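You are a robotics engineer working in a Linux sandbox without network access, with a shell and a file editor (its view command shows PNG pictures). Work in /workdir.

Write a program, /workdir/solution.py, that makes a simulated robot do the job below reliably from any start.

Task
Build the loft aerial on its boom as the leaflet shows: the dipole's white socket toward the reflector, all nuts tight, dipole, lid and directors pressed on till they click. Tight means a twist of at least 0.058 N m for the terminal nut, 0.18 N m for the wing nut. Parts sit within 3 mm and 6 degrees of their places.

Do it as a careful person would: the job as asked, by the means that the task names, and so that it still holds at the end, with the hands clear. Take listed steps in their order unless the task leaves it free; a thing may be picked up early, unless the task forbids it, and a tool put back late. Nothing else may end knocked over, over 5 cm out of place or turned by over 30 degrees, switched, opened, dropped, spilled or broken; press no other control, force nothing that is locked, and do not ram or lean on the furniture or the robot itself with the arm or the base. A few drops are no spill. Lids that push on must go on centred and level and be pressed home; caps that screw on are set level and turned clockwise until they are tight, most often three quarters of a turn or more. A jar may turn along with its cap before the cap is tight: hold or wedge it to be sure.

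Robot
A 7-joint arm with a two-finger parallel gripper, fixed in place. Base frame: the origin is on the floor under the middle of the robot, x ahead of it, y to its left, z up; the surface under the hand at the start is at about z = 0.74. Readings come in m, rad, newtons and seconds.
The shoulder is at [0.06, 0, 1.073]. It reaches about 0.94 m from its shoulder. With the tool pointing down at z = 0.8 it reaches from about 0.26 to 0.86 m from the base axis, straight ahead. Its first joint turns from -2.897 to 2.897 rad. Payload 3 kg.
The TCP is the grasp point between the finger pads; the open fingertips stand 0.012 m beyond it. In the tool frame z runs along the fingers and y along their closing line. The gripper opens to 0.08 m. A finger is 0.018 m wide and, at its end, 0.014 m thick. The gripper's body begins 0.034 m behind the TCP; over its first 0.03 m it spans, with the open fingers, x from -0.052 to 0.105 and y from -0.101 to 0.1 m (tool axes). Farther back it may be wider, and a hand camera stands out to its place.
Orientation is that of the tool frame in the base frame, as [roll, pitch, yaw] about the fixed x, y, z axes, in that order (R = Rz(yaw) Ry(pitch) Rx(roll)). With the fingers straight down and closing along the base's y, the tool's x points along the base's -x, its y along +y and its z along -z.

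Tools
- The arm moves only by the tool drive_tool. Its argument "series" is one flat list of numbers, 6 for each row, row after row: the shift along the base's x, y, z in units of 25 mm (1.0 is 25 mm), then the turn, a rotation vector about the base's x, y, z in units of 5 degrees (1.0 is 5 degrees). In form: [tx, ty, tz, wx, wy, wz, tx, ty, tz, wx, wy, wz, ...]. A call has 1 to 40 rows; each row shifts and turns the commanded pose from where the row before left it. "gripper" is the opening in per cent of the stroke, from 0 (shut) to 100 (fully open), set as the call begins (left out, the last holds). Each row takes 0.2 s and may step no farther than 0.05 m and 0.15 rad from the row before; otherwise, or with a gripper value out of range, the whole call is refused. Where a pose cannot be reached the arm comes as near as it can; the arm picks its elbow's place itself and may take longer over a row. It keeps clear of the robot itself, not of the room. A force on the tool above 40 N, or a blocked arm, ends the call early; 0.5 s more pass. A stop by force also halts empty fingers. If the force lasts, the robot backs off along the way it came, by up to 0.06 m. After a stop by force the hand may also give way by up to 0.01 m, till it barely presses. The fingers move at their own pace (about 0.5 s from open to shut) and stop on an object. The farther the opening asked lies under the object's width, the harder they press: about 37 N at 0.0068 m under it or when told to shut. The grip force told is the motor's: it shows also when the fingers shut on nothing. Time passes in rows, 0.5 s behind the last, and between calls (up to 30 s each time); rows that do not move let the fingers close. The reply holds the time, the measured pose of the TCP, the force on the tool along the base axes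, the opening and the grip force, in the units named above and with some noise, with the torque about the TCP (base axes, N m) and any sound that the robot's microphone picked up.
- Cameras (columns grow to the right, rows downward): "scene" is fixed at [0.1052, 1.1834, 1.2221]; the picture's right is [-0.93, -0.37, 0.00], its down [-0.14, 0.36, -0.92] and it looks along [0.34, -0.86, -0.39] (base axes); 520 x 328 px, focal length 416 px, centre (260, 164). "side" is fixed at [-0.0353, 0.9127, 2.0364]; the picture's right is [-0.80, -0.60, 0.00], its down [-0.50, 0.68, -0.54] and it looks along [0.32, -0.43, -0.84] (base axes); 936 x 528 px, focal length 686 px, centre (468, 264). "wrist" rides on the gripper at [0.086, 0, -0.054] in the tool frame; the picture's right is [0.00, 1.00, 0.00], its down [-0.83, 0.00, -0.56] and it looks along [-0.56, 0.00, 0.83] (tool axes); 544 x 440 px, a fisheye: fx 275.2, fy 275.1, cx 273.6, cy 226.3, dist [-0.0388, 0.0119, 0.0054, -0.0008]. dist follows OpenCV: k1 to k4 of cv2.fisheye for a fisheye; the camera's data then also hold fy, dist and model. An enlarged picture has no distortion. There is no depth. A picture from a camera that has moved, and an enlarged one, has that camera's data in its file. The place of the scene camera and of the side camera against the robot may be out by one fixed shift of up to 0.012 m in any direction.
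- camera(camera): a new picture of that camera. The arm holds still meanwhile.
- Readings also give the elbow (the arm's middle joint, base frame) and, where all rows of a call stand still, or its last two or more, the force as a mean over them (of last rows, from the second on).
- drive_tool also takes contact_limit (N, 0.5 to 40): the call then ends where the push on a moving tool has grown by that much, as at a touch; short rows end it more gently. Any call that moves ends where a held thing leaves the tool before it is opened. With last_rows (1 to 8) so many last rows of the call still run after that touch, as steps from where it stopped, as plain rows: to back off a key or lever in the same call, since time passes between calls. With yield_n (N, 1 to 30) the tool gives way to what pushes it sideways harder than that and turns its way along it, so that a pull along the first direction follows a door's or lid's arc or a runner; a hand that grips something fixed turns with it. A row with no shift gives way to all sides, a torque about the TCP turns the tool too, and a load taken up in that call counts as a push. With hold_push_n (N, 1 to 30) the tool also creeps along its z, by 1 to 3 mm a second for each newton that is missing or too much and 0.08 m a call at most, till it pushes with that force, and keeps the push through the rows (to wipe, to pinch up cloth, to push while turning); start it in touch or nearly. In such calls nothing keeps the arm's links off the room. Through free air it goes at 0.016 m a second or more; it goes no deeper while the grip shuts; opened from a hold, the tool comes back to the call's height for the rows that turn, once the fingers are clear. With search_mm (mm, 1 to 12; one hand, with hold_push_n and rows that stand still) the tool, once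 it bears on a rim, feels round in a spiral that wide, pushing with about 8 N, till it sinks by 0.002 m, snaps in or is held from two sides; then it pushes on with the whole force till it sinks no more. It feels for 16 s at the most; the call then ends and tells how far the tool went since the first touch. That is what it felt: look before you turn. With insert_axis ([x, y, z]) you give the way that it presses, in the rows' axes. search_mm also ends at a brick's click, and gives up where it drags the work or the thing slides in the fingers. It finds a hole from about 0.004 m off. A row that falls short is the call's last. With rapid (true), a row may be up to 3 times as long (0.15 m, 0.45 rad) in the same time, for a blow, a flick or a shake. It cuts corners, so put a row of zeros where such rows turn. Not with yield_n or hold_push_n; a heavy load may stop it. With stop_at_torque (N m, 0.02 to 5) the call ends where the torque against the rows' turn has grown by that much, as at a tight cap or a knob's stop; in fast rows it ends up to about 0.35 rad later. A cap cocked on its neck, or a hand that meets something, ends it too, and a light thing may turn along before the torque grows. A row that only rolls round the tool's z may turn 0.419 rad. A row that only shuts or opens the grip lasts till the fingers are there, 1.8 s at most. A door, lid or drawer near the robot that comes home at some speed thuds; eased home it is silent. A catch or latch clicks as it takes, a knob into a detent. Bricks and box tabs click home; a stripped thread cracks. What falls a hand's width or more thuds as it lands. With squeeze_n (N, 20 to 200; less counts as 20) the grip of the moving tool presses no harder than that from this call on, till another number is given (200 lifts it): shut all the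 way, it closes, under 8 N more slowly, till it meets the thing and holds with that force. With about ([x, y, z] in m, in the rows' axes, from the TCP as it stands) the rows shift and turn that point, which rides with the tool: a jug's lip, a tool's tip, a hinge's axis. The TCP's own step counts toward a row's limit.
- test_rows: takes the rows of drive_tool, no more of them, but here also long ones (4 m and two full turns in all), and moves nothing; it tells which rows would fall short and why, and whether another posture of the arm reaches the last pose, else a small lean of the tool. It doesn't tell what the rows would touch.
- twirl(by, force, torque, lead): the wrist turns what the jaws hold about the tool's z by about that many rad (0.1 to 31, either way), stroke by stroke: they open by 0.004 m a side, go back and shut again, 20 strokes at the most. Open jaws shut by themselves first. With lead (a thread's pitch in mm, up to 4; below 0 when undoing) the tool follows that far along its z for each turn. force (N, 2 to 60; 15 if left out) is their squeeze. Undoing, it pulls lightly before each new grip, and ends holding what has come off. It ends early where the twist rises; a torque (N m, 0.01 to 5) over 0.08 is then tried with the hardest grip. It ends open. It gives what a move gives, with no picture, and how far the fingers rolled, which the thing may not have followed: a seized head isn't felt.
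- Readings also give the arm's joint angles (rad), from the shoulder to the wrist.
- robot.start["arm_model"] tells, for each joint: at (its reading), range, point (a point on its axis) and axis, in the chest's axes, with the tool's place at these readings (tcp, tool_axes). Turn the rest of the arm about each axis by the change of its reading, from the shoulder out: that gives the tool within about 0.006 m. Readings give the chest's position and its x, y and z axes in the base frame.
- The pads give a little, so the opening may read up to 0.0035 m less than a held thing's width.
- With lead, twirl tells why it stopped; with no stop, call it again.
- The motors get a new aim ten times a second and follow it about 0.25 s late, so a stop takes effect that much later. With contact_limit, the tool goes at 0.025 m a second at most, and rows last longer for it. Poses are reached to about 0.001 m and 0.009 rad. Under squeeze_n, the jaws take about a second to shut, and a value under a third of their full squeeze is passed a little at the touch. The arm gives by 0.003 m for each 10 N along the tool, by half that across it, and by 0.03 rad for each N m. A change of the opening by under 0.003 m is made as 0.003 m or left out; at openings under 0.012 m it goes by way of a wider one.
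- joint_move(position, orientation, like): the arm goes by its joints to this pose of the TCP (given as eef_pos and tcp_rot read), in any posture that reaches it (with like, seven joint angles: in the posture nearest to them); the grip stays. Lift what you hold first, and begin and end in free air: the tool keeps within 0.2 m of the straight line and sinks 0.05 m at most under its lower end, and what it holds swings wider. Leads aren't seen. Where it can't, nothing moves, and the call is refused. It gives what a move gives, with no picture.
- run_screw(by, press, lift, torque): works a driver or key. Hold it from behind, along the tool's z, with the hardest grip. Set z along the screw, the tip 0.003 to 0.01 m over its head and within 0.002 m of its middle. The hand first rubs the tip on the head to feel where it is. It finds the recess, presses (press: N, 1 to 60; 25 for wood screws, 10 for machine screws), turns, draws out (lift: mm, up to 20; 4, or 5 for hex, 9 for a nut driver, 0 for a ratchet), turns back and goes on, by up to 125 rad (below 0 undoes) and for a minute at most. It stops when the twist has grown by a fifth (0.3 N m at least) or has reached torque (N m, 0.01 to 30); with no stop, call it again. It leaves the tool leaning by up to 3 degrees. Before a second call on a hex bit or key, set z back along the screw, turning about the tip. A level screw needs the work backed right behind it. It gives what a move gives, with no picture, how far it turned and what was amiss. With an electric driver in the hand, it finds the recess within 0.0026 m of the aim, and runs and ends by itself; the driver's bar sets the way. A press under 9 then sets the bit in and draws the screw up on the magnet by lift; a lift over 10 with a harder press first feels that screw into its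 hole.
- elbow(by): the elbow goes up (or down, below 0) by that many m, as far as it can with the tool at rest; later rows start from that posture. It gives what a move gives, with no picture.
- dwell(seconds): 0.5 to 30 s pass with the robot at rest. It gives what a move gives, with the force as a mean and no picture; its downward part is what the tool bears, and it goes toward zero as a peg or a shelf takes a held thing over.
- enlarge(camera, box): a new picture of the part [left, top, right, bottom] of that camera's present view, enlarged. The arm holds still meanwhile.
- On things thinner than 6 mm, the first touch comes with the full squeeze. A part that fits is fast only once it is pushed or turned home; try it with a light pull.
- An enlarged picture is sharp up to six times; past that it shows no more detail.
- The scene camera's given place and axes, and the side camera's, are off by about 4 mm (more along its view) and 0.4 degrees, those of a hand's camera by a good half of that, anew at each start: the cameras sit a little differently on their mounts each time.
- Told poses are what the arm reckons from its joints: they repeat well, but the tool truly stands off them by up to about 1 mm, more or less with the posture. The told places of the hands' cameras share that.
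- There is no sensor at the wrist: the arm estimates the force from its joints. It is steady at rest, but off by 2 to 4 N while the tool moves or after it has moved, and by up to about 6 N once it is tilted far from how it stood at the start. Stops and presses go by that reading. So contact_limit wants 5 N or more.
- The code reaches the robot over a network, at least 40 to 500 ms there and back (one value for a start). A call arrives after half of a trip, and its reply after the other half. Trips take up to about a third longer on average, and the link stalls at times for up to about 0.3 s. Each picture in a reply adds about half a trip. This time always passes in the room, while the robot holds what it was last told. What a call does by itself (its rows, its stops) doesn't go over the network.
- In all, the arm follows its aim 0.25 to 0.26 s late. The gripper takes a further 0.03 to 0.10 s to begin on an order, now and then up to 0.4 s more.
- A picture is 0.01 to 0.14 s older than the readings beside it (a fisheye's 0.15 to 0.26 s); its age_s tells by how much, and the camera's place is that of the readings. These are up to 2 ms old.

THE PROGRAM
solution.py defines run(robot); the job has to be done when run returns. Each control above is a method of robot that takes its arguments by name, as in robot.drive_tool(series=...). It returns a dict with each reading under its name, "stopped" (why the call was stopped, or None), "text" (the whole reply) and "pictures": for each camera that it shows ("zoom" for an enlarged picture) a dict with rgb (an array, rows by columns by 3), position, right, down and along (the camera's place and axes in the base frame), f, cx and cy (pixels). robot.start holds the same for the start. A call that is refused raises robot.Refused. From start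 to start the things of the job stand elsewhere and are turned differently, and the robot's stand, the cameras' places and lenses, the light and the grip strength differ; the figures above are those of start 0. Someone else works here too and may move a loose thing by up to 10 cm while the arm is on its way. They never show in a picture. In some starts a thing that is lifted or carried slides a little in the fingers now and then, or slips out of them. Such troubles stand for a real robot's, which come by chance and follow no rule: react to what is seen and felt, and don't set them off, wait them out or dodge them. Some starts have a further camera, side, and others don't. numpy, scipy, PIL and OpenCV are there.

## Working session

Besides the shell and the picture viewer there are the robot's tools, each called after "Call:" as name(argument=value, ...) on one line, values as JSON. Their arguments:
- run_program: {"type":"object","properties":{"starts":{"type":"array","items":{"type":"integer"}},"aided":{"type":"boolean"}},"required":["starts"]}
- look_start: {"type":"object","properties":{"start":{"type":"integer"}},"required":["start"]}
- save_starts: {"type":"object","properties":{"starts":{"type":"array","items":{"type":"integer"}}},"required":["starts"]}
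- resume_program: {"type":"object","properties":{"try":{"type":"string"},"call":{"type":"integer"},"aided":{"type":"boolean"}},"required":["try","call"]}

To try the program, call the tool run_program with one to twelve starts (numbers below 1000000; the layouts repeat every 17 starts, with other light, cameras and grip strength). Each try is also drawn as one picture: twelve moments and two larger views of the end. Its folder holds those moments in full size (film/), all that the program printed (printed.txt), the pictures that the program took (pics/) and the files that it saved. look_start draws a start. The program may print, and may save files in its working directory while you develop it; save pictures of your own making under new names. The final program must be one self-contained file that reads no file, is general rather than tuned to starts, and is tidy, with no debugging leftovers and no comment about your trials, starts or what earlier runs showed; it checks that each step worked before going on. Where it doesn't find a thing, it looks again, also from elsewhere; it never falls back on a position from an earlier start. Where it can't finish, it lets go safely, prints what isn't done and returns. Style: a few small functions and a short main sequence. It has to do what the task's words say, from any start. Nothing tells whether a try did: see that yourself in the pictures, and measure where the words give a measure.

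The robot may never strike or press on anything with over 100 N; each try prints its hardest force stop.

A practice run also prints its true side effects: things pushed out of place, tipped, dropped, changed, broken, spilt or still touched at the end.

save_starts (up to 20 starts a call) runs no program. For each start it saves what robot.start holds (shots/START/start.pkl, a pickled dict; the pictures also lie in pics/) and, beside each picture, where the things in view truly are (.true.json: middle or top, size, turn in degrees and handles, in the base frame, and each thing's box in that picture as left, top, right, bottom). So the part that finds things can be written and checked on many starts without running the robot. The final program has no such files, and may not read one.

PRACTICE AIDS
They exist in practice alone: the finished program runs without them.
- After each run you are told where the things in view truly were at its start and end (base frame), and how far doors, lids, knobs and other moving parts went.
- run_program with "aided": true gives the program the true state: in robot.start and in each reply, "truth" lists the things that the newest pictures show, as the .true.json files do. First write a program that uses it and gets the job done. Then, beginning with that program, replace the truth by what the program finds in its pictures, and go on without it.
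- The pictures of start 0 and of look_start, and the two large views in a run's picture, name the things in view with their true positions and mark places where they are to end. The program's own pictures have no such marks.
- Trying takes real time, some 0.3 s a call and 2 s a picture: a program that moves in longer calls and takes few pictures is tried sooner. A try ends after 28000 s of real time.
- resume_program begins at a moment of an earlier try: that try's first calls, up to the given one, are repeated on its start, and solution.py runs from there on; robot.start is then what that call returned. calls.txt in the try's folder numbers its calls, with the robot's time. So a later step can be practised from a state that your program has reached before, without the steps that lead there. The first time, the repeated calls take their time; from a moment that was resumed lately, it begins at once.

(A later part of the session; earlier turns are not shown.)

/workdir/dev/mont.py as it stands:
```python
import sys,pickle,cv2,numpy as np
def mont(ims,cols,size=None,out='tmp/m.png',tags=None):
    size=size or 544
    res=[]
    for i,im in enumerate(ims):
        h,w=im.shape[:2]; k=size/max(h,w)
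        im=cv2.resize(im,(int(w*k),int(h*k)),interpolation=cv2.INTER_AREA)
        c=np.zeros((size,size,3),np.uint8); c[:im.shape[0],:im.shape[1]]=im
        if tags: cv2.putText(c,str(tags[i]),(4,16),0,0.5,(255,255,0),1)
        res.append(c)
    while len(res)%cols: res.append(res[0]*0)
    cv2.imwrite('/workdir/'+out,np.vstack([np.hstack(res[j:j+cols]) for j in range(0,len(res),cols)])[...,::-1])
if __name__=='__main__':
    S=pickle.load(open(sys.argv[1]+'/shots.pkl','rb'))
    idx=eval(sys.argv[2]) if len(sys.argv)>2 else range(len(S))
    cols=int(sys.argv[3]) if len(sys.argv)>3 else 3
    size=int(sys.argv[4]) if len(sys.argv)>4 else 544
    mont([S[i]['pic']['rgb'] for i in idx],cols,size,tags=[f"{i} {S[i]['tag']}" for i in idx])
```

```bash
cd /workdir && cat src/g_plan.py src/h_handle.py
```

```text
# ---------------------------------------------------------------- choosing grasps and places

STANDOFF, TIP_GAP, EDGE_ROOM, MARGINS = 0.035, 1.2 * MM, 0.17, (7 * MM, 2.5 * MM)
FREE_X, FREE_Y = (-0.285, 0.76), (-0.195, 0.26)
ELBOW_ROOM = Shape([("air", post(0, 0, (0, 1), 140))], 2.0)
CARRY_LEANS, TURN_LEANS = (0, -18, 16, -30, 32, -40, -50), (-52, -48, -25, 0, 30, 34)
WRISTS = (0.0, -2.3, 2.3)
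# From how far off (degrees) a part falls into its upright rest or into another one, where that is unusual.
LANDING_TILTS = {(BOARD, True): (4, 8, 12, 55, 68), (WING_NUT, True): (4, 8, 12, 24, 35.5), (DIPOLE, False): (1, 3)}


class Station:
    """A pose of the tool at the work with the arm's posture, and the ways from there into free air
    for the hand with its load and for the empty hand."""

    def __init__(self, tool, posture, laden, empty):
        self.tool, self.posture, self.laden, self.empty = tool, posture, laden, empty

    def follow(self, values):
        """Shifts and turns the station along with its part."""
        change = on_table(self.tool, values) @ inv(self.tool)
        self.tool, self.laden, self.empty = change @ self.tool, change @ self.laden, change @ self.empty


class Grasp:
    """The tool's pose in a part's frame, and the opening to come and go with. A grasp for turning
    the part has a landing: the part's pose as it is set down, and as it then settles."""

    def __init__(self, hold, tool, cost, margin, landing=None):
        self.hold, self.tool, self.cost, self.margin, self.landing = hold, tool, cost, margin, landing
        self.opening = min(0.08, hold.width + 0.004 + 1.2 * margin)
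        self.hand = hand_shape(round(self.opening / MM))

    def fits(self, part, closing_hand):
        points = apply(inv(self.tool), part.shape.cloud)
        return self.hand.clearance(points, 2 * MM) > MM and closing_hand.clearance(points, MM) > 0

    def bites(self, part):
        """Whether something of the part lies well between the pads."""
        x, _, z = apply(inv(self.tool), np.vstack([part.shape.cloud, part.shape.points])).T
        return ((np.abs(x) < 5 * MM) & (z < 4.5 * MM) & (z > -0.02)).any()


def rough_holds(room, part):
    """Holds made up for a part as it lies: level ones across its top, at places along its length
    and in directions taken from the boom's."""
    cloud, count = apply(part.pose, np.vstack([part.shape.cloud, part.shape.corners])), int(part.shape.high[1] / 0.02)
    for y in 0.0185 * np.arange(-count, count + 1):
        spans = []
        for angle in heading(room.table[:3, 0]) + np.arange(0, 180, 15):
            frame = shift(*apply(part.pose, part.kind.middle + y * Y)) @ turn(Z, angle)
            slab = apply(inv(frame), cloud)
            slab = slab[np.abs(slab[:, 1]) < 0.0095]
            slab = slab[slab[:, 2] > slab[:, 2].max(initial=-1) - 0.02] / MM
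            if len(slab) and np.ptp(slab[:, 0]) < 72:
                middle = (slab.min(0) + slab.max(0)) / 2 * MM
                spans.append((np.ptp(slab[:, 0]), inv(part.pose) @ frame @ shift(*middle)))
        for width, T in spans:
            twist = 5 + np.degrees(np.arctan2(width - min(span[0] for span in spans), 18))
            yield Hold(T[:3, 3] / MM, T[:3, 0], width, slack=10, twist=twist)


def grasps_at(room, part, pose, holds, leans, margin):
    """The ways of putting the hand to those of the holds that are level, clear of the table and of
    the part itself. Where the hand leans most, it may also stop short of a rough hold."""
    grasps = []
    for hold, side, lean in itertools.product(holds, SIDES, leans):
        across, hand = side * pose[:3, :3] @ hold.axis, hand_shape(round(hold.width / MM) + 2)
        for short in (0, 4 * MM, 7 * MM)[:3 if hold.rough and lean < -35 else 1] * bool(abs(across[2]) < 0.15):
            tool = pointing_down(apply(pose, hold.point) + short * np.cross(across, Z), heading(across) - 90, lean)
            rise = max(0.0, TIP_GAP - room.over_table(hand, tool))
            off_middle = np.linalg.norm((hold.point - part.kind.middle)[:2])
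            cost = abs(lean) / 40 + hold.twist / 10 + off_middle / 0.04 + rise / 0.01 + short / 0.002
            grasp = Grasp(hold, inv(pose) @ shift(z=rise) @ tool, cost, margin)
            if rise <= hold.slack and grasp.fits(part, hand) and (not hold.rough or grasp.bites(part)):
                grasps.append(grasp)
    return grasps


def way_out(room, tool, hand, margin, sideways=False, load=None, beside=None):
    """The shortest clear way between a pose at the work and one with open air above, or None. A
    part, given as its shape with its pose, may go along as a load or stay beside the hand."""
    checks = [(room, [(hand, np.eye(4))], margin)]
    if beside:
        checks.append((Room(room.table, [beside]), [(hand, np.eye(4))], 0.0))
    if not all(among.passable(bodies, [tool], least) for among, bodies, least in checks):
        return None
    if load:
        checks.append((room, [(load[0], inv(tool) @ load[1])], np.clip(room.around(*load) - MM, -2 * MM, 0.5 * MM)))
    bearings = np.r_[heading(tool[:3, 1]) + (90, 270), heading(room.table[:3, 0]) + np.arange(0, 360, 45)]
    steps = [np.zeros(3), -0.025 * tool[:3, 2]][::1 if load else -1]
    steps += [length * turn(Z, angle)[:3, 0] for length in (0.03, 0.06, 0.1, 0.15) * sideways for angle in bearings]
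    lift = 3 * MM * Z * bool(load)
    for step in steps:
        way = [shift(*offset) @ tool for offset in (lift, step + lift, step + (STANDOFF - step[2]) * Z)]
        poses = between(way[0], way[1], 0.005) + between(way[1], way[2], 0.005)
        poses += between(way[2], shift(z=0.13) @ way[2], 0.012)
        if all(among.passable(bodies, poses[::-1], least) for among, bodies, least in checks):
            return way
    return None


def reachable(kinematics, room, tools, costs=0.0, wrists=(0.0,)):
    """Index and posture for those of the tool's poses that the arm can take, the easiest first."""
    for wrist in wrists if len(tools) else ():
        postures, reached = kinematics.postures(np.array(tools), wrist)
        reached &= room.forearm_clear(kinematics, postures)
        totals = np.where(reached, kinematics.strain(postures) + costs, np.inf)
        yield from ((i, postures[i]) for i in np.argsort(totals) if totals[i] < np.inf)


def pickups(kinematics, room, part, pose, grasps, sideways=True):
    """Those of the grasps that can be made and left with the part, best first, each with its station.
    For rough holds, the last resort, the wrist may be rolled over."""
    tools = [pose @ grasp.tool for grasp in grasps]
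    costs = [grasp.cost + part.setbacks(tool) for grasp, tool in zip(grasps, tools)]
    wrists = WRISTS if any(grasp.hold.rough for grasp in grasps) else WRISTS[:1]
    for i, posture in reachable(kinematics, room, tools, costs, wrists):
        grasp, tool = grasps[i], tools[i]
        empty = way_out(room, tool, grasp.hand, grasp.margin, sideways, beside=(part.shape, pose))
        if laden := empty and way_out(room, tool, grasp.hand, grasp.margin, sideways, load=(part.shape, pose)):
            yield grasp, Station(tool, posture, laden, empty)


def plan_mount(kinematics, bench, room, part, pose, margin):
    """A firm grasp for an upright part with its station at the table, and its pose on the seat with
    the arm's posture there; or None."""
    firm = [hold for hold in part.kind.holds if hold.firm and upright(pose)]
    for grasp, source in pickups(kinematics, room, part, pose, grasps_at(room, part, pose, firm, [0], margin)):
        seats = bench.seat(part) @ part.kind.twins
        in_reach = reachable(kinematics, room, seats @ grasp.tool)
        for i, posture in sorted(in_reach, key=lambda found: abs(found[1][6] + 1.3)):
            if way_out(room, seats[i] @ grasp.tool, hand_shape(round(grasp.hold.width / MM) + 3), 0.3 * MM):
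                return grasp, source, seats[i], posture
    return None


def turns_to(room, part, pose, rest, margin):
    """Grasps by which a part can be turned so nearly into another of its rests that it falls into it."""
    found, up = [], pose[:3, :3] @ rest[2, :3]
    tilts = np.array(LANDING_TILTS.get((part.kind, upright(rest)), (4, 8, 12)))
    for grasp in grasps_at(room, part, pose, part.kind.holds, TURN_LEANS + (-12,) * (part.kind is DIPOLE), margin):
        axis = (pose @ grasp.tool)[:3, 1]
        angle = np.degrees(np.arctan2(np.cross(up, Z) @ axis, up[2]))
        for tilt in np.sign(angle) * tilts if abs(axis @ up) < 0.3 else ():
            turned = about_middle(part.kind, pose, np.r_[0, 0, 0, axis * np.radians(angle - tilt)])
            tipped = room.set_down(part.shape, turned)
            pivot = min(apply(tipped, part.shape.corners), key=lambda corner: corner[2])
            settled = room.set_down(part.shape, shift(*pivot) @ turn(axis, tilt) @ shift(*-pivot) @ tipped)
            tool = tipped @ grasp.tool
            fingertips = apply(room.to_table @ tool, box((-0.009, 0.009), (0,), (0.012,)))[:, 2].min()
            rise = max(0.0, TIP_GAP - fingertips)
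            cost = grasp.cost + abs(tilt) / 8 + tool[2, 2]
            new = Grasp(grasp.hold, inv(tipped) @ shift(z=rise) @ tool, cost, margin, (tipped, settled))
            lowest = min(room.over_table(new.hand, T @ new.tool) for T in (pose, tipped))
            falls_free = new.hand.clearance(apply(inv(tipped @ new.tool) @ settled, part.shape.cloud), MM) > 0.5 * MM
            if (tool[2, 2] < -0.5 and rise <= new.hold.slack and lowest > 0.8 * TIP_GAP
                    and new.fits(part, new.hand) and falls_free):
                found.append(new)
                break
    return found


def laid_down(room, part, grasp):
    """The pose in which a part is put down: as it lay or, if it leaned on something, as low as the hand can lay it."""
    axis, poses = (part.pose @ grasp.tool)[:3, 1], []
    for angle in np.radians(range(-60, 61, 5)) if part.leans else [0]:
        T = room.set_down(part.shape, about_middle(part.kind, part.pose, np.r_[0, 0, 0, axis * angle]))
        if angle == 0 or (T @ grasp.tool)[2, 2] < -0.7:
            poses.append(shift(z=max(0.0, 0.8 * TIP_GAP - room.over_table(grasp.hand, T @ grasp.tool))) @ T)
    return min(poses, key=lambda T: apply(T, part.kind.middle)[2])


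def places(rooms, part, pose, near, slop):
    """Moves of a pose to free places on the table, by a shift and a turn about the upright, each
    with its cost. Roomy places away from tall things and the table's edge, and near to a point, come
    first. The part may land off its place by a slop."""
    cell, table, middle = 0.005, rooms[0].table, apply(pose, part.kind.middle)
    local = apply(inv(table), np.vstack([room.cloud for room in rooms]))
    xs, ys = (np.arange(low, high, cell) for low, high in (FREE_X, FREE_Y))

    def distances(points):
        free = np.uint8(np.histogram2d(*points[:, :2].T, bins=(xs, ys))[0] == 0)
        grid = cell * cv2.distanceTransform(free, cv2.DIST_L2, 3).T
        return lambda spots: cv2.remap(grid, np.float32((spots[..., :2] - (xs[0], ys[0])) / cell),
                                       None, cv2.INTER_NEAREST)

    from_things, from_tall_things = distances(local), distances(local[(local[:, 2] > 0.045) & (local[:, 2] < 0.15)])
    spots = np.stack(np.meshgrid(xs[::4], ys[::4], [0.0]), -1).reshape(-1, 3)
    points = apply(table, spots)
    spot_costs = (np.maximum(0, 0.12 - from_tall_things(spots[None])[0]) / 0.025
                  + np.linalg.norm(points - near, axis=1) / 0.25
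                  + np.maximum(0, np.abs(np.linalg.norm(points[:, :2], axis=1) - 0.56) - 0.15) / 0.04
                  + np.maximum(0, TABLE_FRONT + EDGE_ROOM - spots[:, 1]) / 0.022)
    footprint = (apply(pose, part.shape.cloud[::len(part.shape.cloud) // 60 + 1]) - middle) @ table[:3, :3]
    found = []
    for yaw in range(-180, 180, 20):
        gaps = from_things(spots[:, None] + apply(turn(Z, yaw), footprint)).min(1) - slop
        costs = spot_costs + np.maximum(0, 0.05 - gaps) / 0.015 + abs(yaw) / 240
        found += [(cost, yaw, *point[:2]) for cost, point in zip(costs[gaps > 0.015], points[gaps > 0.015])]
    for cost, yaw, x, y in sorted(found):
        yield cost, shift(x, y) @ turn(Z, yaw) @ shift(*-middle[:2])


def plan_place(kinematics, rooms, part, grasp, near, leads_on):
    """A station for setting the held part down so that the work leads on from there, and the
    part's pose there; or None."""
    tipped, settled = grasp.landing or [laid_down(rooms[0], part, grasp)] * 2
    moves, tried = places(rooms, part, settled, near, part.kind.radius * np.sin(np.radians(grasp.hold.twist))), []
    while len(tried) < 30 and (batch := list(itertools.islice(moves, 300))):
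        tools = [move @ tipped @ grasp.tool for _, move in batch]
        for i, posture in reachable(kinematics, rooms[0], tools, [cost for cost, _ in batch]):
            pose = batch[i][1] @ settled
            if any(distance < 0.045 and angle < 30 for distance, angle in (gap(pose, T) for T in tried)):
                continue
            held = part.shape, batch[i][1] @ tipped
            if laden := way_out(rooms[0], tools[i], grasp.hand, grasp.margin + 3 * MM, load=held):
                empty = way_out(rooms[0], tools[i], grasp.hand, grasp.margin, beside=held)
                if empty and leads_on(pose):
                    return Station(tools[i], posture, laden, empty), pose
                tried.append(pose)
    return None


def off_the_edge(kinematics, room, station, bodies):
    """A pose close over a station's way out, as much farther from the table's edge as is wise and clear."""
    start = station.laden[-1]
    lack = TABLE_FRONT + EDGE_ROOM - apply(room.to_table, start[:3, 3])[1]
    for length, rise in itertools.product(np.arange(lack, 0.015, -0.02), (0.0, 0.02)):
        end = shift(*length * room.table[:3, 1] + rise * Z) @ start
        postures, reached = kinematics.solve(np.array([end, shift(z=0.1) @ end]), [station.posture] * 2, 12)
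        way = between(start, end, 0.008) + between(end, shift(z=0.13) @ end, 0.012)
        if reached.all() and room.forearm_clear(kinematics, postures).all() and room.passable(bodies, way, MARGINS[0]):
            return end
    return start


def plan_shift(kinematics, rooms, part, grasps, leads_on):
    """One of the grasps with its stations for taking the part to a place from which the work leads
    on, and the part's pose there; or None."""
    for grasp, source in itertools.islice(pickups(kinematics, rooms[0], part, part.pose, grasps), 4):
        if found := plan_place(kinematics, rooms, part, grasp, source.laden[-1][:3, 3], leads_on):
            return grasp, source, *found
    return None


def on_wing_tips(table, T):
    """The pose that a lying wing nut takes when its wings are pressed down."""
    rest = WING_NUT.rests[-1]
    return shift(*apply(T, WING_NUT.middle)[:2], table[2, 3]) @ turn(Z, heading(T[:3, 2]) - heading(rest[:3, 2])) @ rest


def plan_levelling(kinematics, room, part):
< truncated lines 256-339 >
...h, part):
    """Whether the part lies on the table and can still be lifted straight up when its step comes:
    by an upright hand, if it has to be turned anyway."""
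    ahead, leans = bench.room_ahead(part), CARRY_LEANS if upright(part.pose) else [0]
    grasps = [] if part.leans else grasps_at(ahead, part, part.pose, part.kind.holds, leans, MARGINS[0])
    return any(pickups(kinematics, ahead, part, part.pose, grasps, False))


# ---------------------------------------------------------------- looking for parts

def look_at(arm, bench, spot, reach, distance, side=Z, part=None):
    """A picture of a spot's surroundings, taken from a side given in the boom's axes."""
    room = bench.room()
    travel(arm, room, *viewpoint(arm, room, spot, distance, bench.table[:3, :3] @ side, bench.things(part)))
    return arm.look(spot, reach)


def find_leaflet(arm, bench):
    for side in ((0, -0.5, 1), (-0.4, -0.4, 1), (0.4, -0.4, 1), (0, -0.2, 1)):
        view = look_at(arm, bench, apply(bench.table, (0.2, 0.2, 0.08)), 0.33, 0.55, side)
        if (pose := spot_leaflet(view, bench)) is not None:
            return pose
    raise Trouble("the leaflet was not found")


def overhead_looks(bench):
    return [(apply(bench.table, (x, y, 0)), 0.24, 0.45, Z)
            for x, y in ((0.55, -0.05), (0.55, 0.17), (0.2, 0.12), (0.2, -0.07), (-0.15, -0.05), (-0.17, 0.17))]


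def look_all_round(arm, bench, part, spot):
    """Looks for a part that may lie on or against other things, from all sides of a spot."""
    views = []
    for side in (Z, *SLANTS):
        with contextlib.suppress(NoWay):
            views.append(look_at(arm, bench, np.r_[spot[:2], bench.boom[2, 3]], 0.17, 0.3, side, part))
    if len(views) > 1:
        find_in_space(views, bench, part, spot)
    log('ROUND', len(VIEWS) - 1, part.kind.name, 'LEANS' * part.leans, part.pose is not None and check(part.kind, part.pose))


def survey(arm, bench, wanted, near=None):
    """Looks for the wanted parts: round a spot, over the whole table from above, up on the boom,
    and over the whole table from the sides."""
    def scan(looks):
        for look in looks:
            if any(part.pose is None for part in wanted):
                with contextlib.suppress(NoWay):
                    notice(look_at(arm, bench, *look), bench)
                log('survey', len(VIEWS) - 1, 'missing', [part.kind.name for part in bench.missing()])

    spots = [] if near is None else [near]
    scan([(spot, 0.17, 0.33, side) for spot in spots for side in (Z, *SLANTS)] + overhead_looks(bench))
    for part, spot in itertools.product(wanted, spots + [apply(bench.boom, (x, 0, 0)) for x in (0.06, 0.33)]):
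        if part.pose is None and part.tumbled:
            look_all_round(arm, bench, part, spot)
    scan((apply(bench.table, (x, y, 0)), 0.17, 0.33, side)
         for side in SLANTS for x in (-0.25, -0.02, 0.2, 0.42, 0.65) for y in (-0.08, 0.14))
    for part in wanted:
        part.vain_searches += part.pose is None


def locate(arm, bench, part):
    """Measures a loose part from close by, and looks for it if it is not where it was."""
    kind, alike = part.kind, next(kinds for kinds in LOOK_ALIKES if part.kind in kinds)
    for _ in range(5):
        if part.pose is None:
            survey(arm, bench, [part], part.last_spot)
        if part.pose is None:
            break
        if part.leans or part.mounted:
            return
        side = next(part.slants) if part.tumbled else SLANTS[0] if kind is WING_NUT else Z
        view = look_at(arm, bench, part.middle, kind.radius + 0.03, 0.17 + kind.radius, side, part)
        found = identify(view, bench, bench.things(part), alike, [kind] if part.tumbled else [], part.middle, 0.02)
        log('locate', len(VIEWS) - 1, kind.name, 'as', found.kind.name, found.sure, 'q', found.quality, 'sight', found.in_sight, 'edges', found.edges, 'moved', np.linalg.norm(apply(found.pose, found.kind.middle) - part.middle) * 1000, 'up', found.pose[2, 2], check(found.kind, found.pose))
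        as_before = found.edges > 0.7 and gap(found.pose, part.pose)[0] < 6 * MM
        good = found.kind is kind and (found.sure or as_before)
        if part.tumbled and not (good and found.edges > 0.75):
            look_all_round(arm, bench, part, part.middle)
        if part.leans:
            return
        if good:
            part.pose, part.glimpsed, part.tumbled = found.pose, False, part.tumbled and not upright(found.pose)
            return
        part.lose(part.middle)
        part.tumbled = True
        notice(view, bench)
    raise Trouble(f"the {kind.name} was not found")


def corners(part, pose):
    return apply(pose, box(*zip(part.shape.low, part.shape.high)))


# ---------------------------------------------------------------- taking and putting down

SLIDES = ([shift(z=z * MM) for z in (0, 4, 8, 12, 16)] + [shift(x=x * MM) for x in (-8, -4, 4, 8)]
          + [turn(Y, angle) for angle in (-12, -6, 6, 12)])


def holding(arm, grasp):
    """Whether the fingers press on something about as wide as the hold."""
    narrowest = 0.3 * MM if grasp.hold.rough else max(0.3 * MM, grasp.hold.width - 5.5 * MM)
    return narrowest < arm.opening < grasp.hold.width + 2 * MM and arm.reading["grip_force"] > 5


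def in_hand(view, part, blockers):
    """The tool's pose in the frame of the part that it holds, as a view shows it, and the share of
    the part's edges that bear this out. The part may have slid."""
    def fitted(slide):
        def pose(values):
            return view.tool @ slide @ nudge(values) @ inv(part.grasp.tool)

        spread = (1.0 * MM, 0.4 * MM, 0.8 * MM, 0.008, 0.01, 0.012)
        values, share = fit(lambda at: [(view, part.shape, pose(at), view.hand() + blockers)],
                            spread, (1.5, 0.8, 0.4, 0.2))
        return inv(pose(values)) @ view.tool, share

    fits = [fitted(slide) for slide in SLIDES]
    held, share = max(fits, key=lambda found: found[1] + 0.1 * (found is fits[0]))
    log('in hand', len(VIEWS) - 1, part.kind.name, share, (inv(held) @ part.grasp.tool)[:3, 3] * 1000, np.degrees(rotvec(inv(held) @ part.grasp.tool)), check(part.kind, view.tool @ inv(held)), [round(f[1], 2) for f in fits] if fits[0][1] < max(f[1] for f in fits) - 0.03 else '')
    return held, share


def approach(arm, bench, part, station, opening):
    """Brings the hand to just above a part, looks at the part once more unless it is hidden from
    there, and corrects the station by what it sees."""
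    bench.in_work, others = part, bench.things(part)
    part.failures.append(station.tool)
    arm.grip(opening)
    travel(arm, bench.room(), station.empty[-1], station.posture)
    view = arm.look(corners(part, part.pose), 0.006)
    if in_view(view, part.kind, part.pose, others) > 0.5:
        pose, share = max((refine(view, part.kind, part.pose, others, reach, 1.5) for reach in (2.0, 4.5)),
                          key=lambda found: found[1])
        log('standoff', len(VIEWS) - 1, share, (pose - part.pose)[:3, 3] * 1000, gap(pose, part.pose)[1], check(part.kind, pose))
        if share < 0.42:
            raise Trouble(f"the {part.kind.name} is not where it was")
        change = pose @ inv(part.pose)
        station.follow(np.r_[(change @ station.tool - station.tool)[:2, 3], 0, rotvec(change)[2]])
        part.pose = pose


def level_wings(arm, bench, part, station):
    """Presses both wings of a wing nut down, so that it lies level on their tips."""
    log('LEVEL')
    approach(arm, bench, part, station, 0.017)
    if arm.move(*station.empty[-2::-1], contact_limit=8):
        arm.move(shift(z=-1.5 * MM) @ station.tool, step=0.001, contact_limit=5)
    log('pressed', (arm.tool - station.tool)[:3, 3] * 1000)
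    arm.move(*station.empty, contact_limit=12)
    part.pose = on_wing_tips(bench.table, part.pose)


def take(arm, bench, part, grasp, source):
    """Grips a part and lifts it."""
    approach(arm, bench, part, source, grasp.opening)
    kind, pose = part.kind, part.pose
    if arm.move(*source.empty[-2::-1], contact_limit=8):
        arm.settle(source.tool, contact_limit=8)
    if gap(arm.tool, source.tool)[0] > 2.5 * MM:
        arm.move(*source.empty[1:], contact_limit=12)
        raise Bump(f"the fingers were stopped short of the {kind.name}")
    if not arm.grip(0, squeeze_n=60):
        arm.move(shift(z=MM) @ arm.aim)
        arm.grip(0)
    grasp.tool = inv(pose) @ arm.tool
    log('gripped', arm.opening * 1000, grasp.hold.width * 1000, (arm.tool - source.tool)[:3, 3] * 1000)
    if not holding(arm, grasp):
        let_go(arm, part, grasp, source, pose)
        raise Trouble(f"the grip on the {kind.name} missed")
    part.grasp, part.source, part.mounted = grasp, source, False
    if not arm.move(*source.laden, step=0.01, contact_limit=12) or not holding(arm, grasp):
        raise Trouble(f"the {kind.name} did not come up with the hand")


def let_go(arm, part, grasp, station, pose):
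    arm.grip(grasp.opening)
    part.pose, part.grasp = pose, None
    back = inv(station.tool) @ arm.tool
    arm.move(*(T @ back for T in station.empty[1:]), contact_limit=12)


def carry(arm, bench, part, goal, posture):
    """Takes a part that has just been lifted away from the table's edge, and then to a goal."""
    room, load = bench.room(part), (part.shape, inv(part.grasp.tool))
    inward = off_the_edge(arm.kinematics, room, part.source, [(hand_shape(round(arm.opening / MM)), np.eye(4)), load])
    if inward is part.source.laden[-1] or arm.move(inward, step=0.02):
        travel(arm, room, goal, posture, [load])
    if arm.reading["stopped"] or not holding(arm, part.grasp):
        raise Trouble(f"the {part.kind.name} has left the fingers")


def lower(arm, station):
    """Lowers what the hand holds to a station at the table, and tells how far short of it it stopped."""
    if arm.move(*station.laden[-2::-1], contact_limit=8):
        arm.move(station.tool, step=0.002, contact_limit=6)
    log('down', (arm.tool - station.tool)[:3, 3] * 1000)
    return gap(arm.tool, station.tool)[0]


def slid_onto_table(arm, bench, part):
    """Whether the camera shows the held part standing on the table, lower in the fingers than it was."""
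    view = arm.look(corners(part, arm.tool @ inv(part.grasp.tool)), 0.02)
    held, share = in_hand(view, part, bench.things(part))
    return share > 0.5 and bench.room(part).over_table(part.shape, arm.tool @ inv(held)) < 5 * MM


def relocate(arm, bench, part, grasp, source, target, settled):
    """Takes a part to another place on the table, turning it on the way if the grasp is meant for that."""
    log('PREP', part.kind.name, 'hold', 'rough' if grasp.hold.rough else part.kind.holds.index(grasp.hold), 'twist', grasp.hold.twist, 'margin', grasp.margin, 'lean', np.degrees(np.arcsin(-source.tool[2, 0])), np.degrees(np.arcsin(-target.tool[2, 0])), 'to', apply(inv(bench.table), settled[:3, 3])[:2], 'tilt', np.degrees(np.arccos(np.clip([part.pose[2, 2], settled[2, 2]], -1, 1))).round())
    take(arm, bench, part, grasp, source)
    carry(arm, bench, part, target.laden[-1], target.posture)
    early = bool(lower(arm, target) > (max(0.025, part.kind.radius) if part.leans or grasp.hold.rough else 0.005))
    if early and not slid_onto_table(arm, bench, part):
        raise Bump(f"the {part.kind.name} touched down early")
    let_go(arm, part, grasp, target, settled)
    part.failures.clear()
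    part.tumbled, part.leans, part.glimpsed = part.tumbled or early or grasp.hold.rough, False, True


def drag(arm, bench, part, station):
    """Draws a part over the table, with a fingertip pressed lightly on its top."""
    log('DRAG', part.kind.name, apply(inv(bench.table), part.middle), (station.laden[0] - station.empty[0])[:3, 3] @ bench.table[:3, :3], station.tool[2, :3], station.posture)
    approach(arm, bench, part, station, 0.0)
    way, back = (station.laden[0] - station.empty[0])[:3, 3], station.empty[1:]
    if arm.move(*station.empty[-2::-1], contact_limit=8):
        arm.move(shift(z=-6 * MM) @ station.tool, step=0.001, contact_limit=5)
        touch = arm.aim
        free = arm.move(shift(*way) @ touch, step=0.003, hold_push_n=6, insert_axis=[0, 0, -1], contact_limit=15)
        part.pose = shift(*(arm.tool - touch)[:2, 3]) @ part.pose
        back = [raised(arm.aim, station.empty[0][2, 3]), *(station.laden if free else station.empty)]
    arm.move(*back, contact_limit=12)
    part.tumbled, part.leans, part.glimpsed = True, False, True


def prepare(arm, bench, part):
    """Makes one move toward the part's standing upright where it can be taken for mounting."""
    if station := plan_levelling(arm.kinematics, bench.room(part), part):
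        return level_wings(arm, bench, part, station)
    moved, plan = plan_progress(arm.kinematics, bench, part)
    if moved is not part:
        locate(arm, bench, moved)
        if plan := plan_preparation(arm.kinematics, bench, moved, part):
            relocate(arm, bench, moved, *plan)
        return locate(arm, bench, moved)
    if plan:
        return relocate(arm, bench, part, *plan)
    if station := plan_drag(arm.kinematics, bench.room(part), part):
        return drag(arm, bench, part, station)
    part.failures.clear()
    raise Trouble(f"the hand cannot get at the {part.kind.name}")


def withdraw(arm):
    """Sets down whatever the hand still holds, right where it is, and takes the hand clear of the work."""
    if arm.opening > 0.3 * MM and arm.reading["grip_force"] > 5:
        arm.move(shift(z=TABLE_Z - arm.aim[2, 3]) @ arm.aim, step=0.01, contact_limit=6)
        arm.grip(arm.opening + 0.008)
    arm.move(raised(arm.aim, TABLE_Z + 0.25), contact_limit=15)


def put_back(arm, bench, part):
    """Returns the held part to where it was taken or, if there is no way there, sets it down on the spot."""
    for _ in range(3):
        with contextlib.suppress(Trouble):
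            arm.move(raised(arm.aim, min(arm.aim[2, 3] + 0.04, bench.boom[2, 3] + 0.08)), contact_limit=15)
            travel(arm, bench.room(part), part.source.laden[-1], part.source.posture,
                   [(part.shape, inv(part.grasp.tool))])
            lower(arm, part.source)
            return let_go(arm, part, part.grasp, part.source, part.pose)
    return withdraw(arm)


def recover(arm, bench, bumped):
    """Gets the hand free and empty after trouble, and looks for the part that was in work; after a
    bump, at all the others too."""
    part = bench.in_work
    if part.grasp and arm.opening > 0.3 * MM:
        put_back(arm, bench, part)
    if part.pose is not None:
        part.lose(np.r_[arm.tool[:2, 3], bench.table[2, 3]] if part.grasp else part.middle)
    part.tumbled = True
    arm.move(shift(z=0.04) @ arm.aim, contact_limit=15)
    for look in overhead_looks(bench) * bumped:
        notice(look_at(arm, bench, *look), bench)
    survey(arm, bench, [other for other in bench.missing() if other is part or not other.vain_searches], part.last_spot)
```

```bash
cd /workdir && sed -n 250,344p src/g_plan.py
```

```text
    """The pose that a lying wing nut takes when its wings are pressed down."""
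    rest = WING_NUT.rests[-1]
    return shift(*apply(T, WING_NUT.middle)[:2], table[2, 3]) @ turn(Z, heading(T[:3, 2]) - heading(rest[:3, 2])) @ rest


def plan_levelling(kinematics, room, part):
    """A station with the fingertips just over the wings of a wing nut that has rolled on to one wing; or None."""
    if part.kind is WING_NUT and abs(part.pose[2, 0]) > 0.15:
        spot = np.r_[apply(part.pose, (0, 0, 0.0235))[:2], room.table[2, 3] + 0.018]
        tools = [pointing_down(spot, heading(part.pose[:3, 2]) + yaw) for yaw in (0, 180)]
        for i, posture in reachable(kinematics, room, tools, [part.setbacks(tool) for tool in tools]):
            if way := way_out(room, shift(z=0.01) @ tools[i], hand_shape(17), MARGINS[1], sideways=True):
                if room.passable([(hand_shape(17), np.eye(4))], [tools[i]], MARGINS[1]):
                    return Station(tools[i], posture, way, way)
    return None


def touches(room, part):
    """Clear poses of the shut hand, tilted every way, with its lowest tip on top of a part; each with its cost."""
    cloud, hand = apply(part.pose, part.shape.cloud), hand_shape(0)
    cloud = cloud[np.argsort(-cloud[:, 2])]
    tops = cloud[np.unique((cloud[:, :2] / 0.012).round(), axis=0, return_index=True)[1]]
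    for yaw, lean, roll in itertools.product(range(0, 360, 15), (0, -20, 20, -35, 34, -50), (0, -12, 12, -24, 24)):
        T = pointing_down((0, 0, 0), heading(room.table[:3, 0]) + yaw, lean) @ turn(X, roll)
        tips = apply(T, box((-0.009, 0.009), (-0.014, 0.014), (0.012,)))
        for top in tops[::len(tops) // 24 + 1]:
            tool = shift(*top - tips[tips[:, 2] < tips[:, 2].min() + 2 * MM].mean(0)) @ T
            if room.over_table(hand, tool) > 0 and room.around(hand, tool, MARGINS[1]) >= MARGINS[1]:
                yield tool, np.linalg.norm(top - part.middle) / 0.02 + abs(roll) / 12 + part.setbacks(tool)


def plan_drag(kinematics, room, part):
    """A station for drawing a part over the table to a free place, by a fingertip on its top; or None."""
    hand, beside = hand_shape(0), (part.shape, part.pose)
    found = sorted(touches(room, part), key=lambda touch: touch[1])[:600]
    stations = list(reachable(kinematics, room, [tool for tool, _ in found], [cost for _, cost in found], WRISTS))
    way_in = functools.cache(lambda i: way_out(room, shift(z=4 * MM) @ found[i][0], hand, MM, True, beside=beside))
    moves = (move for _, move in places([room], part, part.pose, part.middle, 0.0)
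             if move[0, 0] > 0.99 and 0.025 < np.linalg.norm(move[:2, 3]) < 0.17
             and room.passable([beside], between(np.eye(4), move, 0.005), min(room.around(*beside), 0) - MM))
    for move, (i, posture) in itertools.product(itertools.islice(moves, 60), stations[:150]):
        tool = found[i][0]
        if room.passable([(hand, np.eye(4))], between(tool, move @ tool, 0.006)[::-1], MARGINS[1]) and way_in(i):
            onward = way_out(room, move @ way_in(i)[0], hand, MARGINS[1])
            if onward and kinematics.solve(np.array(onward), [posture] * 3, 12)[1].all():
                return Station(tool, posture, onward, way_in(i))
    return None


def plan_preparation(kinematics, bench, part, away_from=None):
    """The next move toward the part's standing upright where it can be taken for mounting."""
    room, ahead, pose, roomy = bench.room(part), bench.room_ahead(part), part.pose, MARGINS[0] + 2 * MM
    rooms = [room, ahead] + ([Room(room.table, [(ELBOW_ROOM, shift(*away_from.middle))])] if away_from else [])

    def better_rests(T):
        return [rest for rest in part.kind.rests[:1 if part.kind is WING_NUT else None] if rest[2, 2] > T[2, 2] + 0.02]

    def leads_on(T):
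        if part.leans:
            return True
        if upright(T):
            return plan_mount(kinematics, bench, ahead, part, T, roomy)
        T = on_wing_tips(bench.table, T) if part.kind is WING_NUT else T
        return any(any(pickups(kinematics, ahead, part, T, turns_to(ahead, part, T, rest, roomy), False))
                   for rest in better_rests(T))

    def options():
        for rest, margin in itertools.product([] if part.leans else better_rests(pose), MARGINS):
            yield turns_to(room, part, pose, rest, margin)
        for margin in MARGINS:
            yield grasps_at(room, part, pose, part.kind.holds, CARRY_LEANS, margin)
        for margin in (*MARGINS, MM):
            yield grasps_at(room, part, pose, rough_holds(room, part), CARRY_LEANS, margin)

    return next(filter(None, (plan_shift(kinematics, rooms, part, grasps, leads_on) for grasps in options())), None)


def plan_progress(kinematics, bench, part):
    """The part with the plan of its preparation or, if it is hemmed in, a neighbour with a plan for
    moving it away. For the wing nut's sake, that may be the reflector, which nothing holds as yet."""
    movable = bench.loose() + [other for other in bench.parts[:1] if other.mounted and part.kind is WING_NUT]
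    gaps = {other: cKDTree(apply(other.pose, other.shape.cloud)).query(part.middle)[0] for other in movable}
    for other in sorted(gaps, key=lambda other: (other is not part, other.mounted, gaps[other])):
        away_from = None if other is part else part
        if gaps[other] < ELBOW_ROOM.high[0] and (plan := plan_preparation(kinematics, bench, other, away_from)):
            return other, plan
    return part, None


def stays_in_reach(kinematics, bench, part):
    """Whether the part lies on the table and can still be lifted straight up when its step comes:
    by an upright hand, if it has to be turned anyway."""
    ahead, leans = bench.room_ahead(part), CARRY_LEANS if upright(part.pose) else [0]
    grasps = [] if part.leans else grasps_at(ahead, part, part.pose, part.kind.holds, leans, MARGINS[0])
    return any(pickups(kinematics, ahead, part, part.pose, grasps, False))
```

```bash
cd /workdir && cat dev/tools.py; cat dev/log.py; cat dev/nores.py; cat dev/brief.sh; ls runs/049_start280; grep -n "locate\|survey\|found\|try\|ROUND\|TROUBLE" runs/049_start280/printed.txt | head -70 | cut -c1-200
```

```text
import sys,pickle,glob,json,time
sys.path.insert(0,'/workdir/dev')
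from mont import mont
for _f in sorted(glob.glob('/workdir/src/[a-y]_*.py')): exec(compile(open(_f).read(),_f,'exec'))
np.set_printoptions(precision=4,suppress=True,linewidth=160)
def toolpose(p,r):
    T=shift(*p); T[:3,:3]=Rotation.from_euler('xyz',r).as_matrix(); return T
def load(run):
    S=pickle.load(open(f'/workdir/runs/{run}/shots.pkl','rb'))
    V=[]
    for s in S:
        v=View(s['pic'],toolpose(s['pos'],s['rot']),s.get('w',0.08)); v.tag=s['tag']; v.truth=s.get('truth'); V.append(v)
    return V
def mkview(s):
    T=s['told']
    v=View(dict(rgb=cv2.imdecode(s['rgb'],1),f=s['f'],cx=s['centre'][0]+.5,cy=s['centre'][1]+.5,position=T[:3,3],right=T[:3,0],down=T[:3,1],along=T[:3,2]),s['tool'],s['camera'],s['opening'],s.get('tc'))
    v.told=T; v.tag=s['tag']; return v
class Lazy:
    def __init__(s,raw): s.raw=raw; s.c={}
    def __len__(s): return len(s.raw)
    def __getitem__(s,i):
        if isinstance(i,slice): return [s[k] for k in range(*i.indices(len(s)))]
        if i not in s.c: s.c[i]=mkview(s.raw[i])
        return s.c[i]
def undump(run):
    D=pickle.load(open(glob.glob(f'/workdir/runs/{run}*/dump.pkl')[0] if not run.startswith('/') else run+'/dump.pkl','rb'))
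    D['views']=Lazy(D['views']); return D
def truth(n):
    d={}
    for f in glob.glob(f'/workdir/shots/{n%17}/pics/*.true.json'):
        for x in json.load(open(f))['things']: d[(x['name'],tuple(x['centre']))]=x
    return list(d.values())
def draw(view,items,k=1,gamma=0.75):
    im=cv2.resize((255*(view.rgb/255.)**gamma).astype('u1'),None,fx=k,fy=k,interpolation=cv2.INTER_CUBIC)
    for shape,T,bl in items:
        idx=outline(view,shape,T,bl,5000)
        for p in (view.project(apply(T,shape.points[idx]))+0.5)*k-0.5:
            cv2.circle(im,(int(p[0]*16),int(p[1]*16)),9,(255,0,255),-1,cv2.LINE_AA,4)
    return im
def data(n):
    D=undump(f'01[0-2]_start{n}'); D['boom'],C=pickle.load(open(f'/workdir/tmp/cal{n}.pkl','rb'))
    tc=np.median([mkview(s).middle_colour for s in D['views'].raw[D['n0']:D['n0']+6]],0)
    for s in D['views'].raw: s['camera']=s['told']@C; s['tc']=tc
    return D

KIND={'long director':LONG,'medium director':MEDIUM,'short director':SHORT,'matching board':BOARD,'terminal nut':TERMINAL_NUT,'wing nut':WING_NUT,'junction lid':LID,'folded dipole':DIPOLE,'reflector screen':REFLECTOR,'aerial leaflet':SHEET}
def err(kind,T,x):
    d=(apply(T,kind.middle)-x['centre'])*1000
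    tilt=np.degrees(np.arccos(np.clip(T[2,2],-1,1)))
    return d,tilt
LOGGED=[]
def log(*a): LOGGED.append(a)
def check(*a): return ''
VIEWS=[]

import pickle, time, traceback
LOG = open('log.txt', 'w')
VIEWS = []
def log(*a):
    print(*[np.round(np.asarray(x, float), 4).tolist() if isinstance(x, (np.ndarray, np.floating)) else (round(x, 4) if isinstance(x, float) else x) for x in a], file=LOG, flush=True)
class Kept:
    def __init__(s, v): s.__dict__.update({k: getattr(v, k) for k in ('rgb', 'f', 'centre', 'told', 'camera', 'tool', 'opening', 'tag', 'tc')})
_picture = Arm.picture
def picture(self, box):
    v = _picture(self, box); v.told = v.tool @ self.told_mount; v.joints = self.joints; v.tag = ''; v.tc = self.table_colour; VIEWS.append(Kept(v)); return v
Arm.picture = picture
_call = Arm.call
SKIP = ('time','eef_pos','tcp_rot','contact_force','wrist_torque','gripper_width','grip_force','joint angles','elbow','chest position','chest axes',"joints allow a turn about the tool's z of",'truth','mean force')
NCALL = [0]
def call(self, name, **k):
    r = _call(self, name, **k)
    extra = [l for l in r['text'].split('\n') if l.split(':')[0] not in SKIP and l.strip()]
    kk = {a: (len(b) // 6 if a == 'series' else b) for a, b in k.items() if a not in ('position', 'orientation', 'like')}
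    log('   >', r['time'], name, kk, 'p', r['eef_pos'], 'F', r['contact_force'], 'Tz', r['wrist_torque'][2], 'w', r['gripper_width'], r['grip_force'], r['stopped'] or '', extra or '')
    return r
Arm.call = call
def dump(**more):
    keep = [dict(rgb=cv2.imencode('.png', v.rgb, [cv2.IMWRITE_PNG_COMPRESSION, 1])[1], f=v.f, centre=v.centre, told=v.told, camera=v.camera, tool=v.tool, opening=v.opening, tag=v.tag, tc=v.tc) for v in VIEWS]
    pickle.dump(dict(views=keep, **more), open('dump.pkl', 'wb'))

TRUTH = {}
LAST = []
CALLS = [0]
class Watch:
    def __init__(s, robot): s.robot = robot
    def __getattr__(s, k):
        f = getattr(s.robot, k)
        if not callable(f) or isinstance(f, type): return f
        def g(**a):
            r = f(**a); CALLS[0] += 1
            if r.get('time', 0) > 4500: raise RuntimeError('practice time is up')
            if k == 'enlarge':
                LAST[:] = r.get('truth') or []
                for x in LAST: TRUTH[(x['name'], tuple(x['centre']))] = x
            return r
        return g
watch = Watch
NAMES = {'red director': 'long director', 'yellow director': 'medium director', 'blue director': 'short director', 'lid': 'junction lid', 'dipole': 'folded dipole', 'reflector': 'reflector screen'}
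def check(kind, T):
    c = apply(T, kind.middle); xs = [x for x in LAST if x['name'] == NAMES.get(kind.name, kind.name)]
    if not xs: return ''
    x = min(xs, key=lambda x: np.linalg.norm(c - x['centre']))
    return f"[true d {((c - x['centre']) * 1000).round(1).tolist()} tilt {x['tilt']} yaw {x['yaw']} vs {heading(np.cross(T[:3, 1], Z)) if kind not in (WING_NUT, TERMINAL_NUT) else heading(T[:3, 0]):.1f}]"
def save_state(arm, bench, name):
    pickle.dump(dict(boom=bench.boom, leaflet=bench.leaflet, parts=[(p.pose, p.mounted) for p in bench.parts], kin=arm.kinematics.__dict__, lens={k: v for k, v in arm.lens.items()},
                     told_mount=arm.told_mount, correction=arm.correction, tc=arm.table_colour, calls=CALLS[0]), open(f'state_{name}.pkl', 'wb'))
    log('STATE', name, 'calls', CALLS[0], 'views', len(VIEWS))
def load_state(robot, path):
    S = pickle.load(open(path, 'rb')); arm = Arm.__new__(Arm); arm.robot, arm.reading = robot, robot.start
    arm.kinematics = Kinematics.__new__(Kinematics); arm.kinematics.__dict__.update(S['kin'])
    arm.aim, arm.lens, arm.told_mount, arm.correction, arm.table_colour = arm.tool, S['lens'], S['told_mount'], S['correction'], S['tc']
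    arm.snaps = 0
    bench = Bench(S['boom']); bench.leaflet = S['leaflet']; CALLS[0] = S['calls']
    for p, (T, m) in zip(bench.parts, S['parts']): p.pose, p.mounted = T, m
    return arm, bench
LEFT = {(LID, 0.09, 0.07), (LID, 0.02, 0.12), (BOARD, 0.15, 0.06), (WING_NUT, -0.03, -0.09), (SHORT, 0.33, 0.07), (DIPOLE, -0.03, 0.1)}
WATCHED = []
_stays = stays_in_reach
def stays_in_reach(kinematics, bench, part):
    x, y, _ = apply(inv(bench.table), part.middle)
    if not part.tries and any(kind is part.kind and np.hypot(x - a, y - b) < 0.012 for kind, a, b in LEFT):
        if part not in WATCHED: WATCHED.append(part); log('LEFT', part.kind.name, x, y)
        return True
    return _stays(kinematics, bench, part)
_run, _do_step = run, do_step
class Enough(Exception): pass
def do_step(arm, bench, part):
    k = bench.parts.index(part)
    if WATCHED and all(p.mounted for p in WATCHED): raise Enough
    save_state(arm, bench, f's{k}'); log('==== STEP', k, part.kind.name, 't', arm.reading['time'])
    _do_step(arm, bench, part)
def run(robot):
    robot = watch(robot)
    try:
        _run(robot)
    except Enough: print('enough')
    except Exception:
        log(traceback.format_exc()); print('EXCEPTION')
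    log('END calls', CALLS[0])
    dump()
#!/bin/bash
# brief.sh RUN : the log without calls, numbers shortened
grep -v '^   >' /workdir/runs/*$1*/log.txt | grep -vE "   try|   hyp|   roll|SWING|STATE" | sed -E 's/([0-9]\.[0-9]{2})[0-9]+/\1/g; s/ director//g; s/terminal nut/tnut/g; s/matching //g; s/true d //' | cut -c1-${2:-170}
calls.txt
dump.pkl
film
film.png
log.txt
pics
printed.txt
solution.py
state_s0.pkl
state_s1.pkl
3:Starting again: the wing nut was not found.
4:Starting again: the wing nut was not found.
5:Starting again: the wing nut was not found.
6:Starting again: the wing nut was not found.
7:Starting again: the wing nut was not found.
8:Starting again: the wing nut was not found.
9:Starting again: the wing nut was not found.
10:Starting again: the wing nut was not found.
11:Starting again: the wing nut was not found.
12:Starting again: the wing nut was not found.
13:Starting again: the wing nut was not found.
14:Starting again: the wing nut was not found.
15:Starting again: the wing nut was not found.
```

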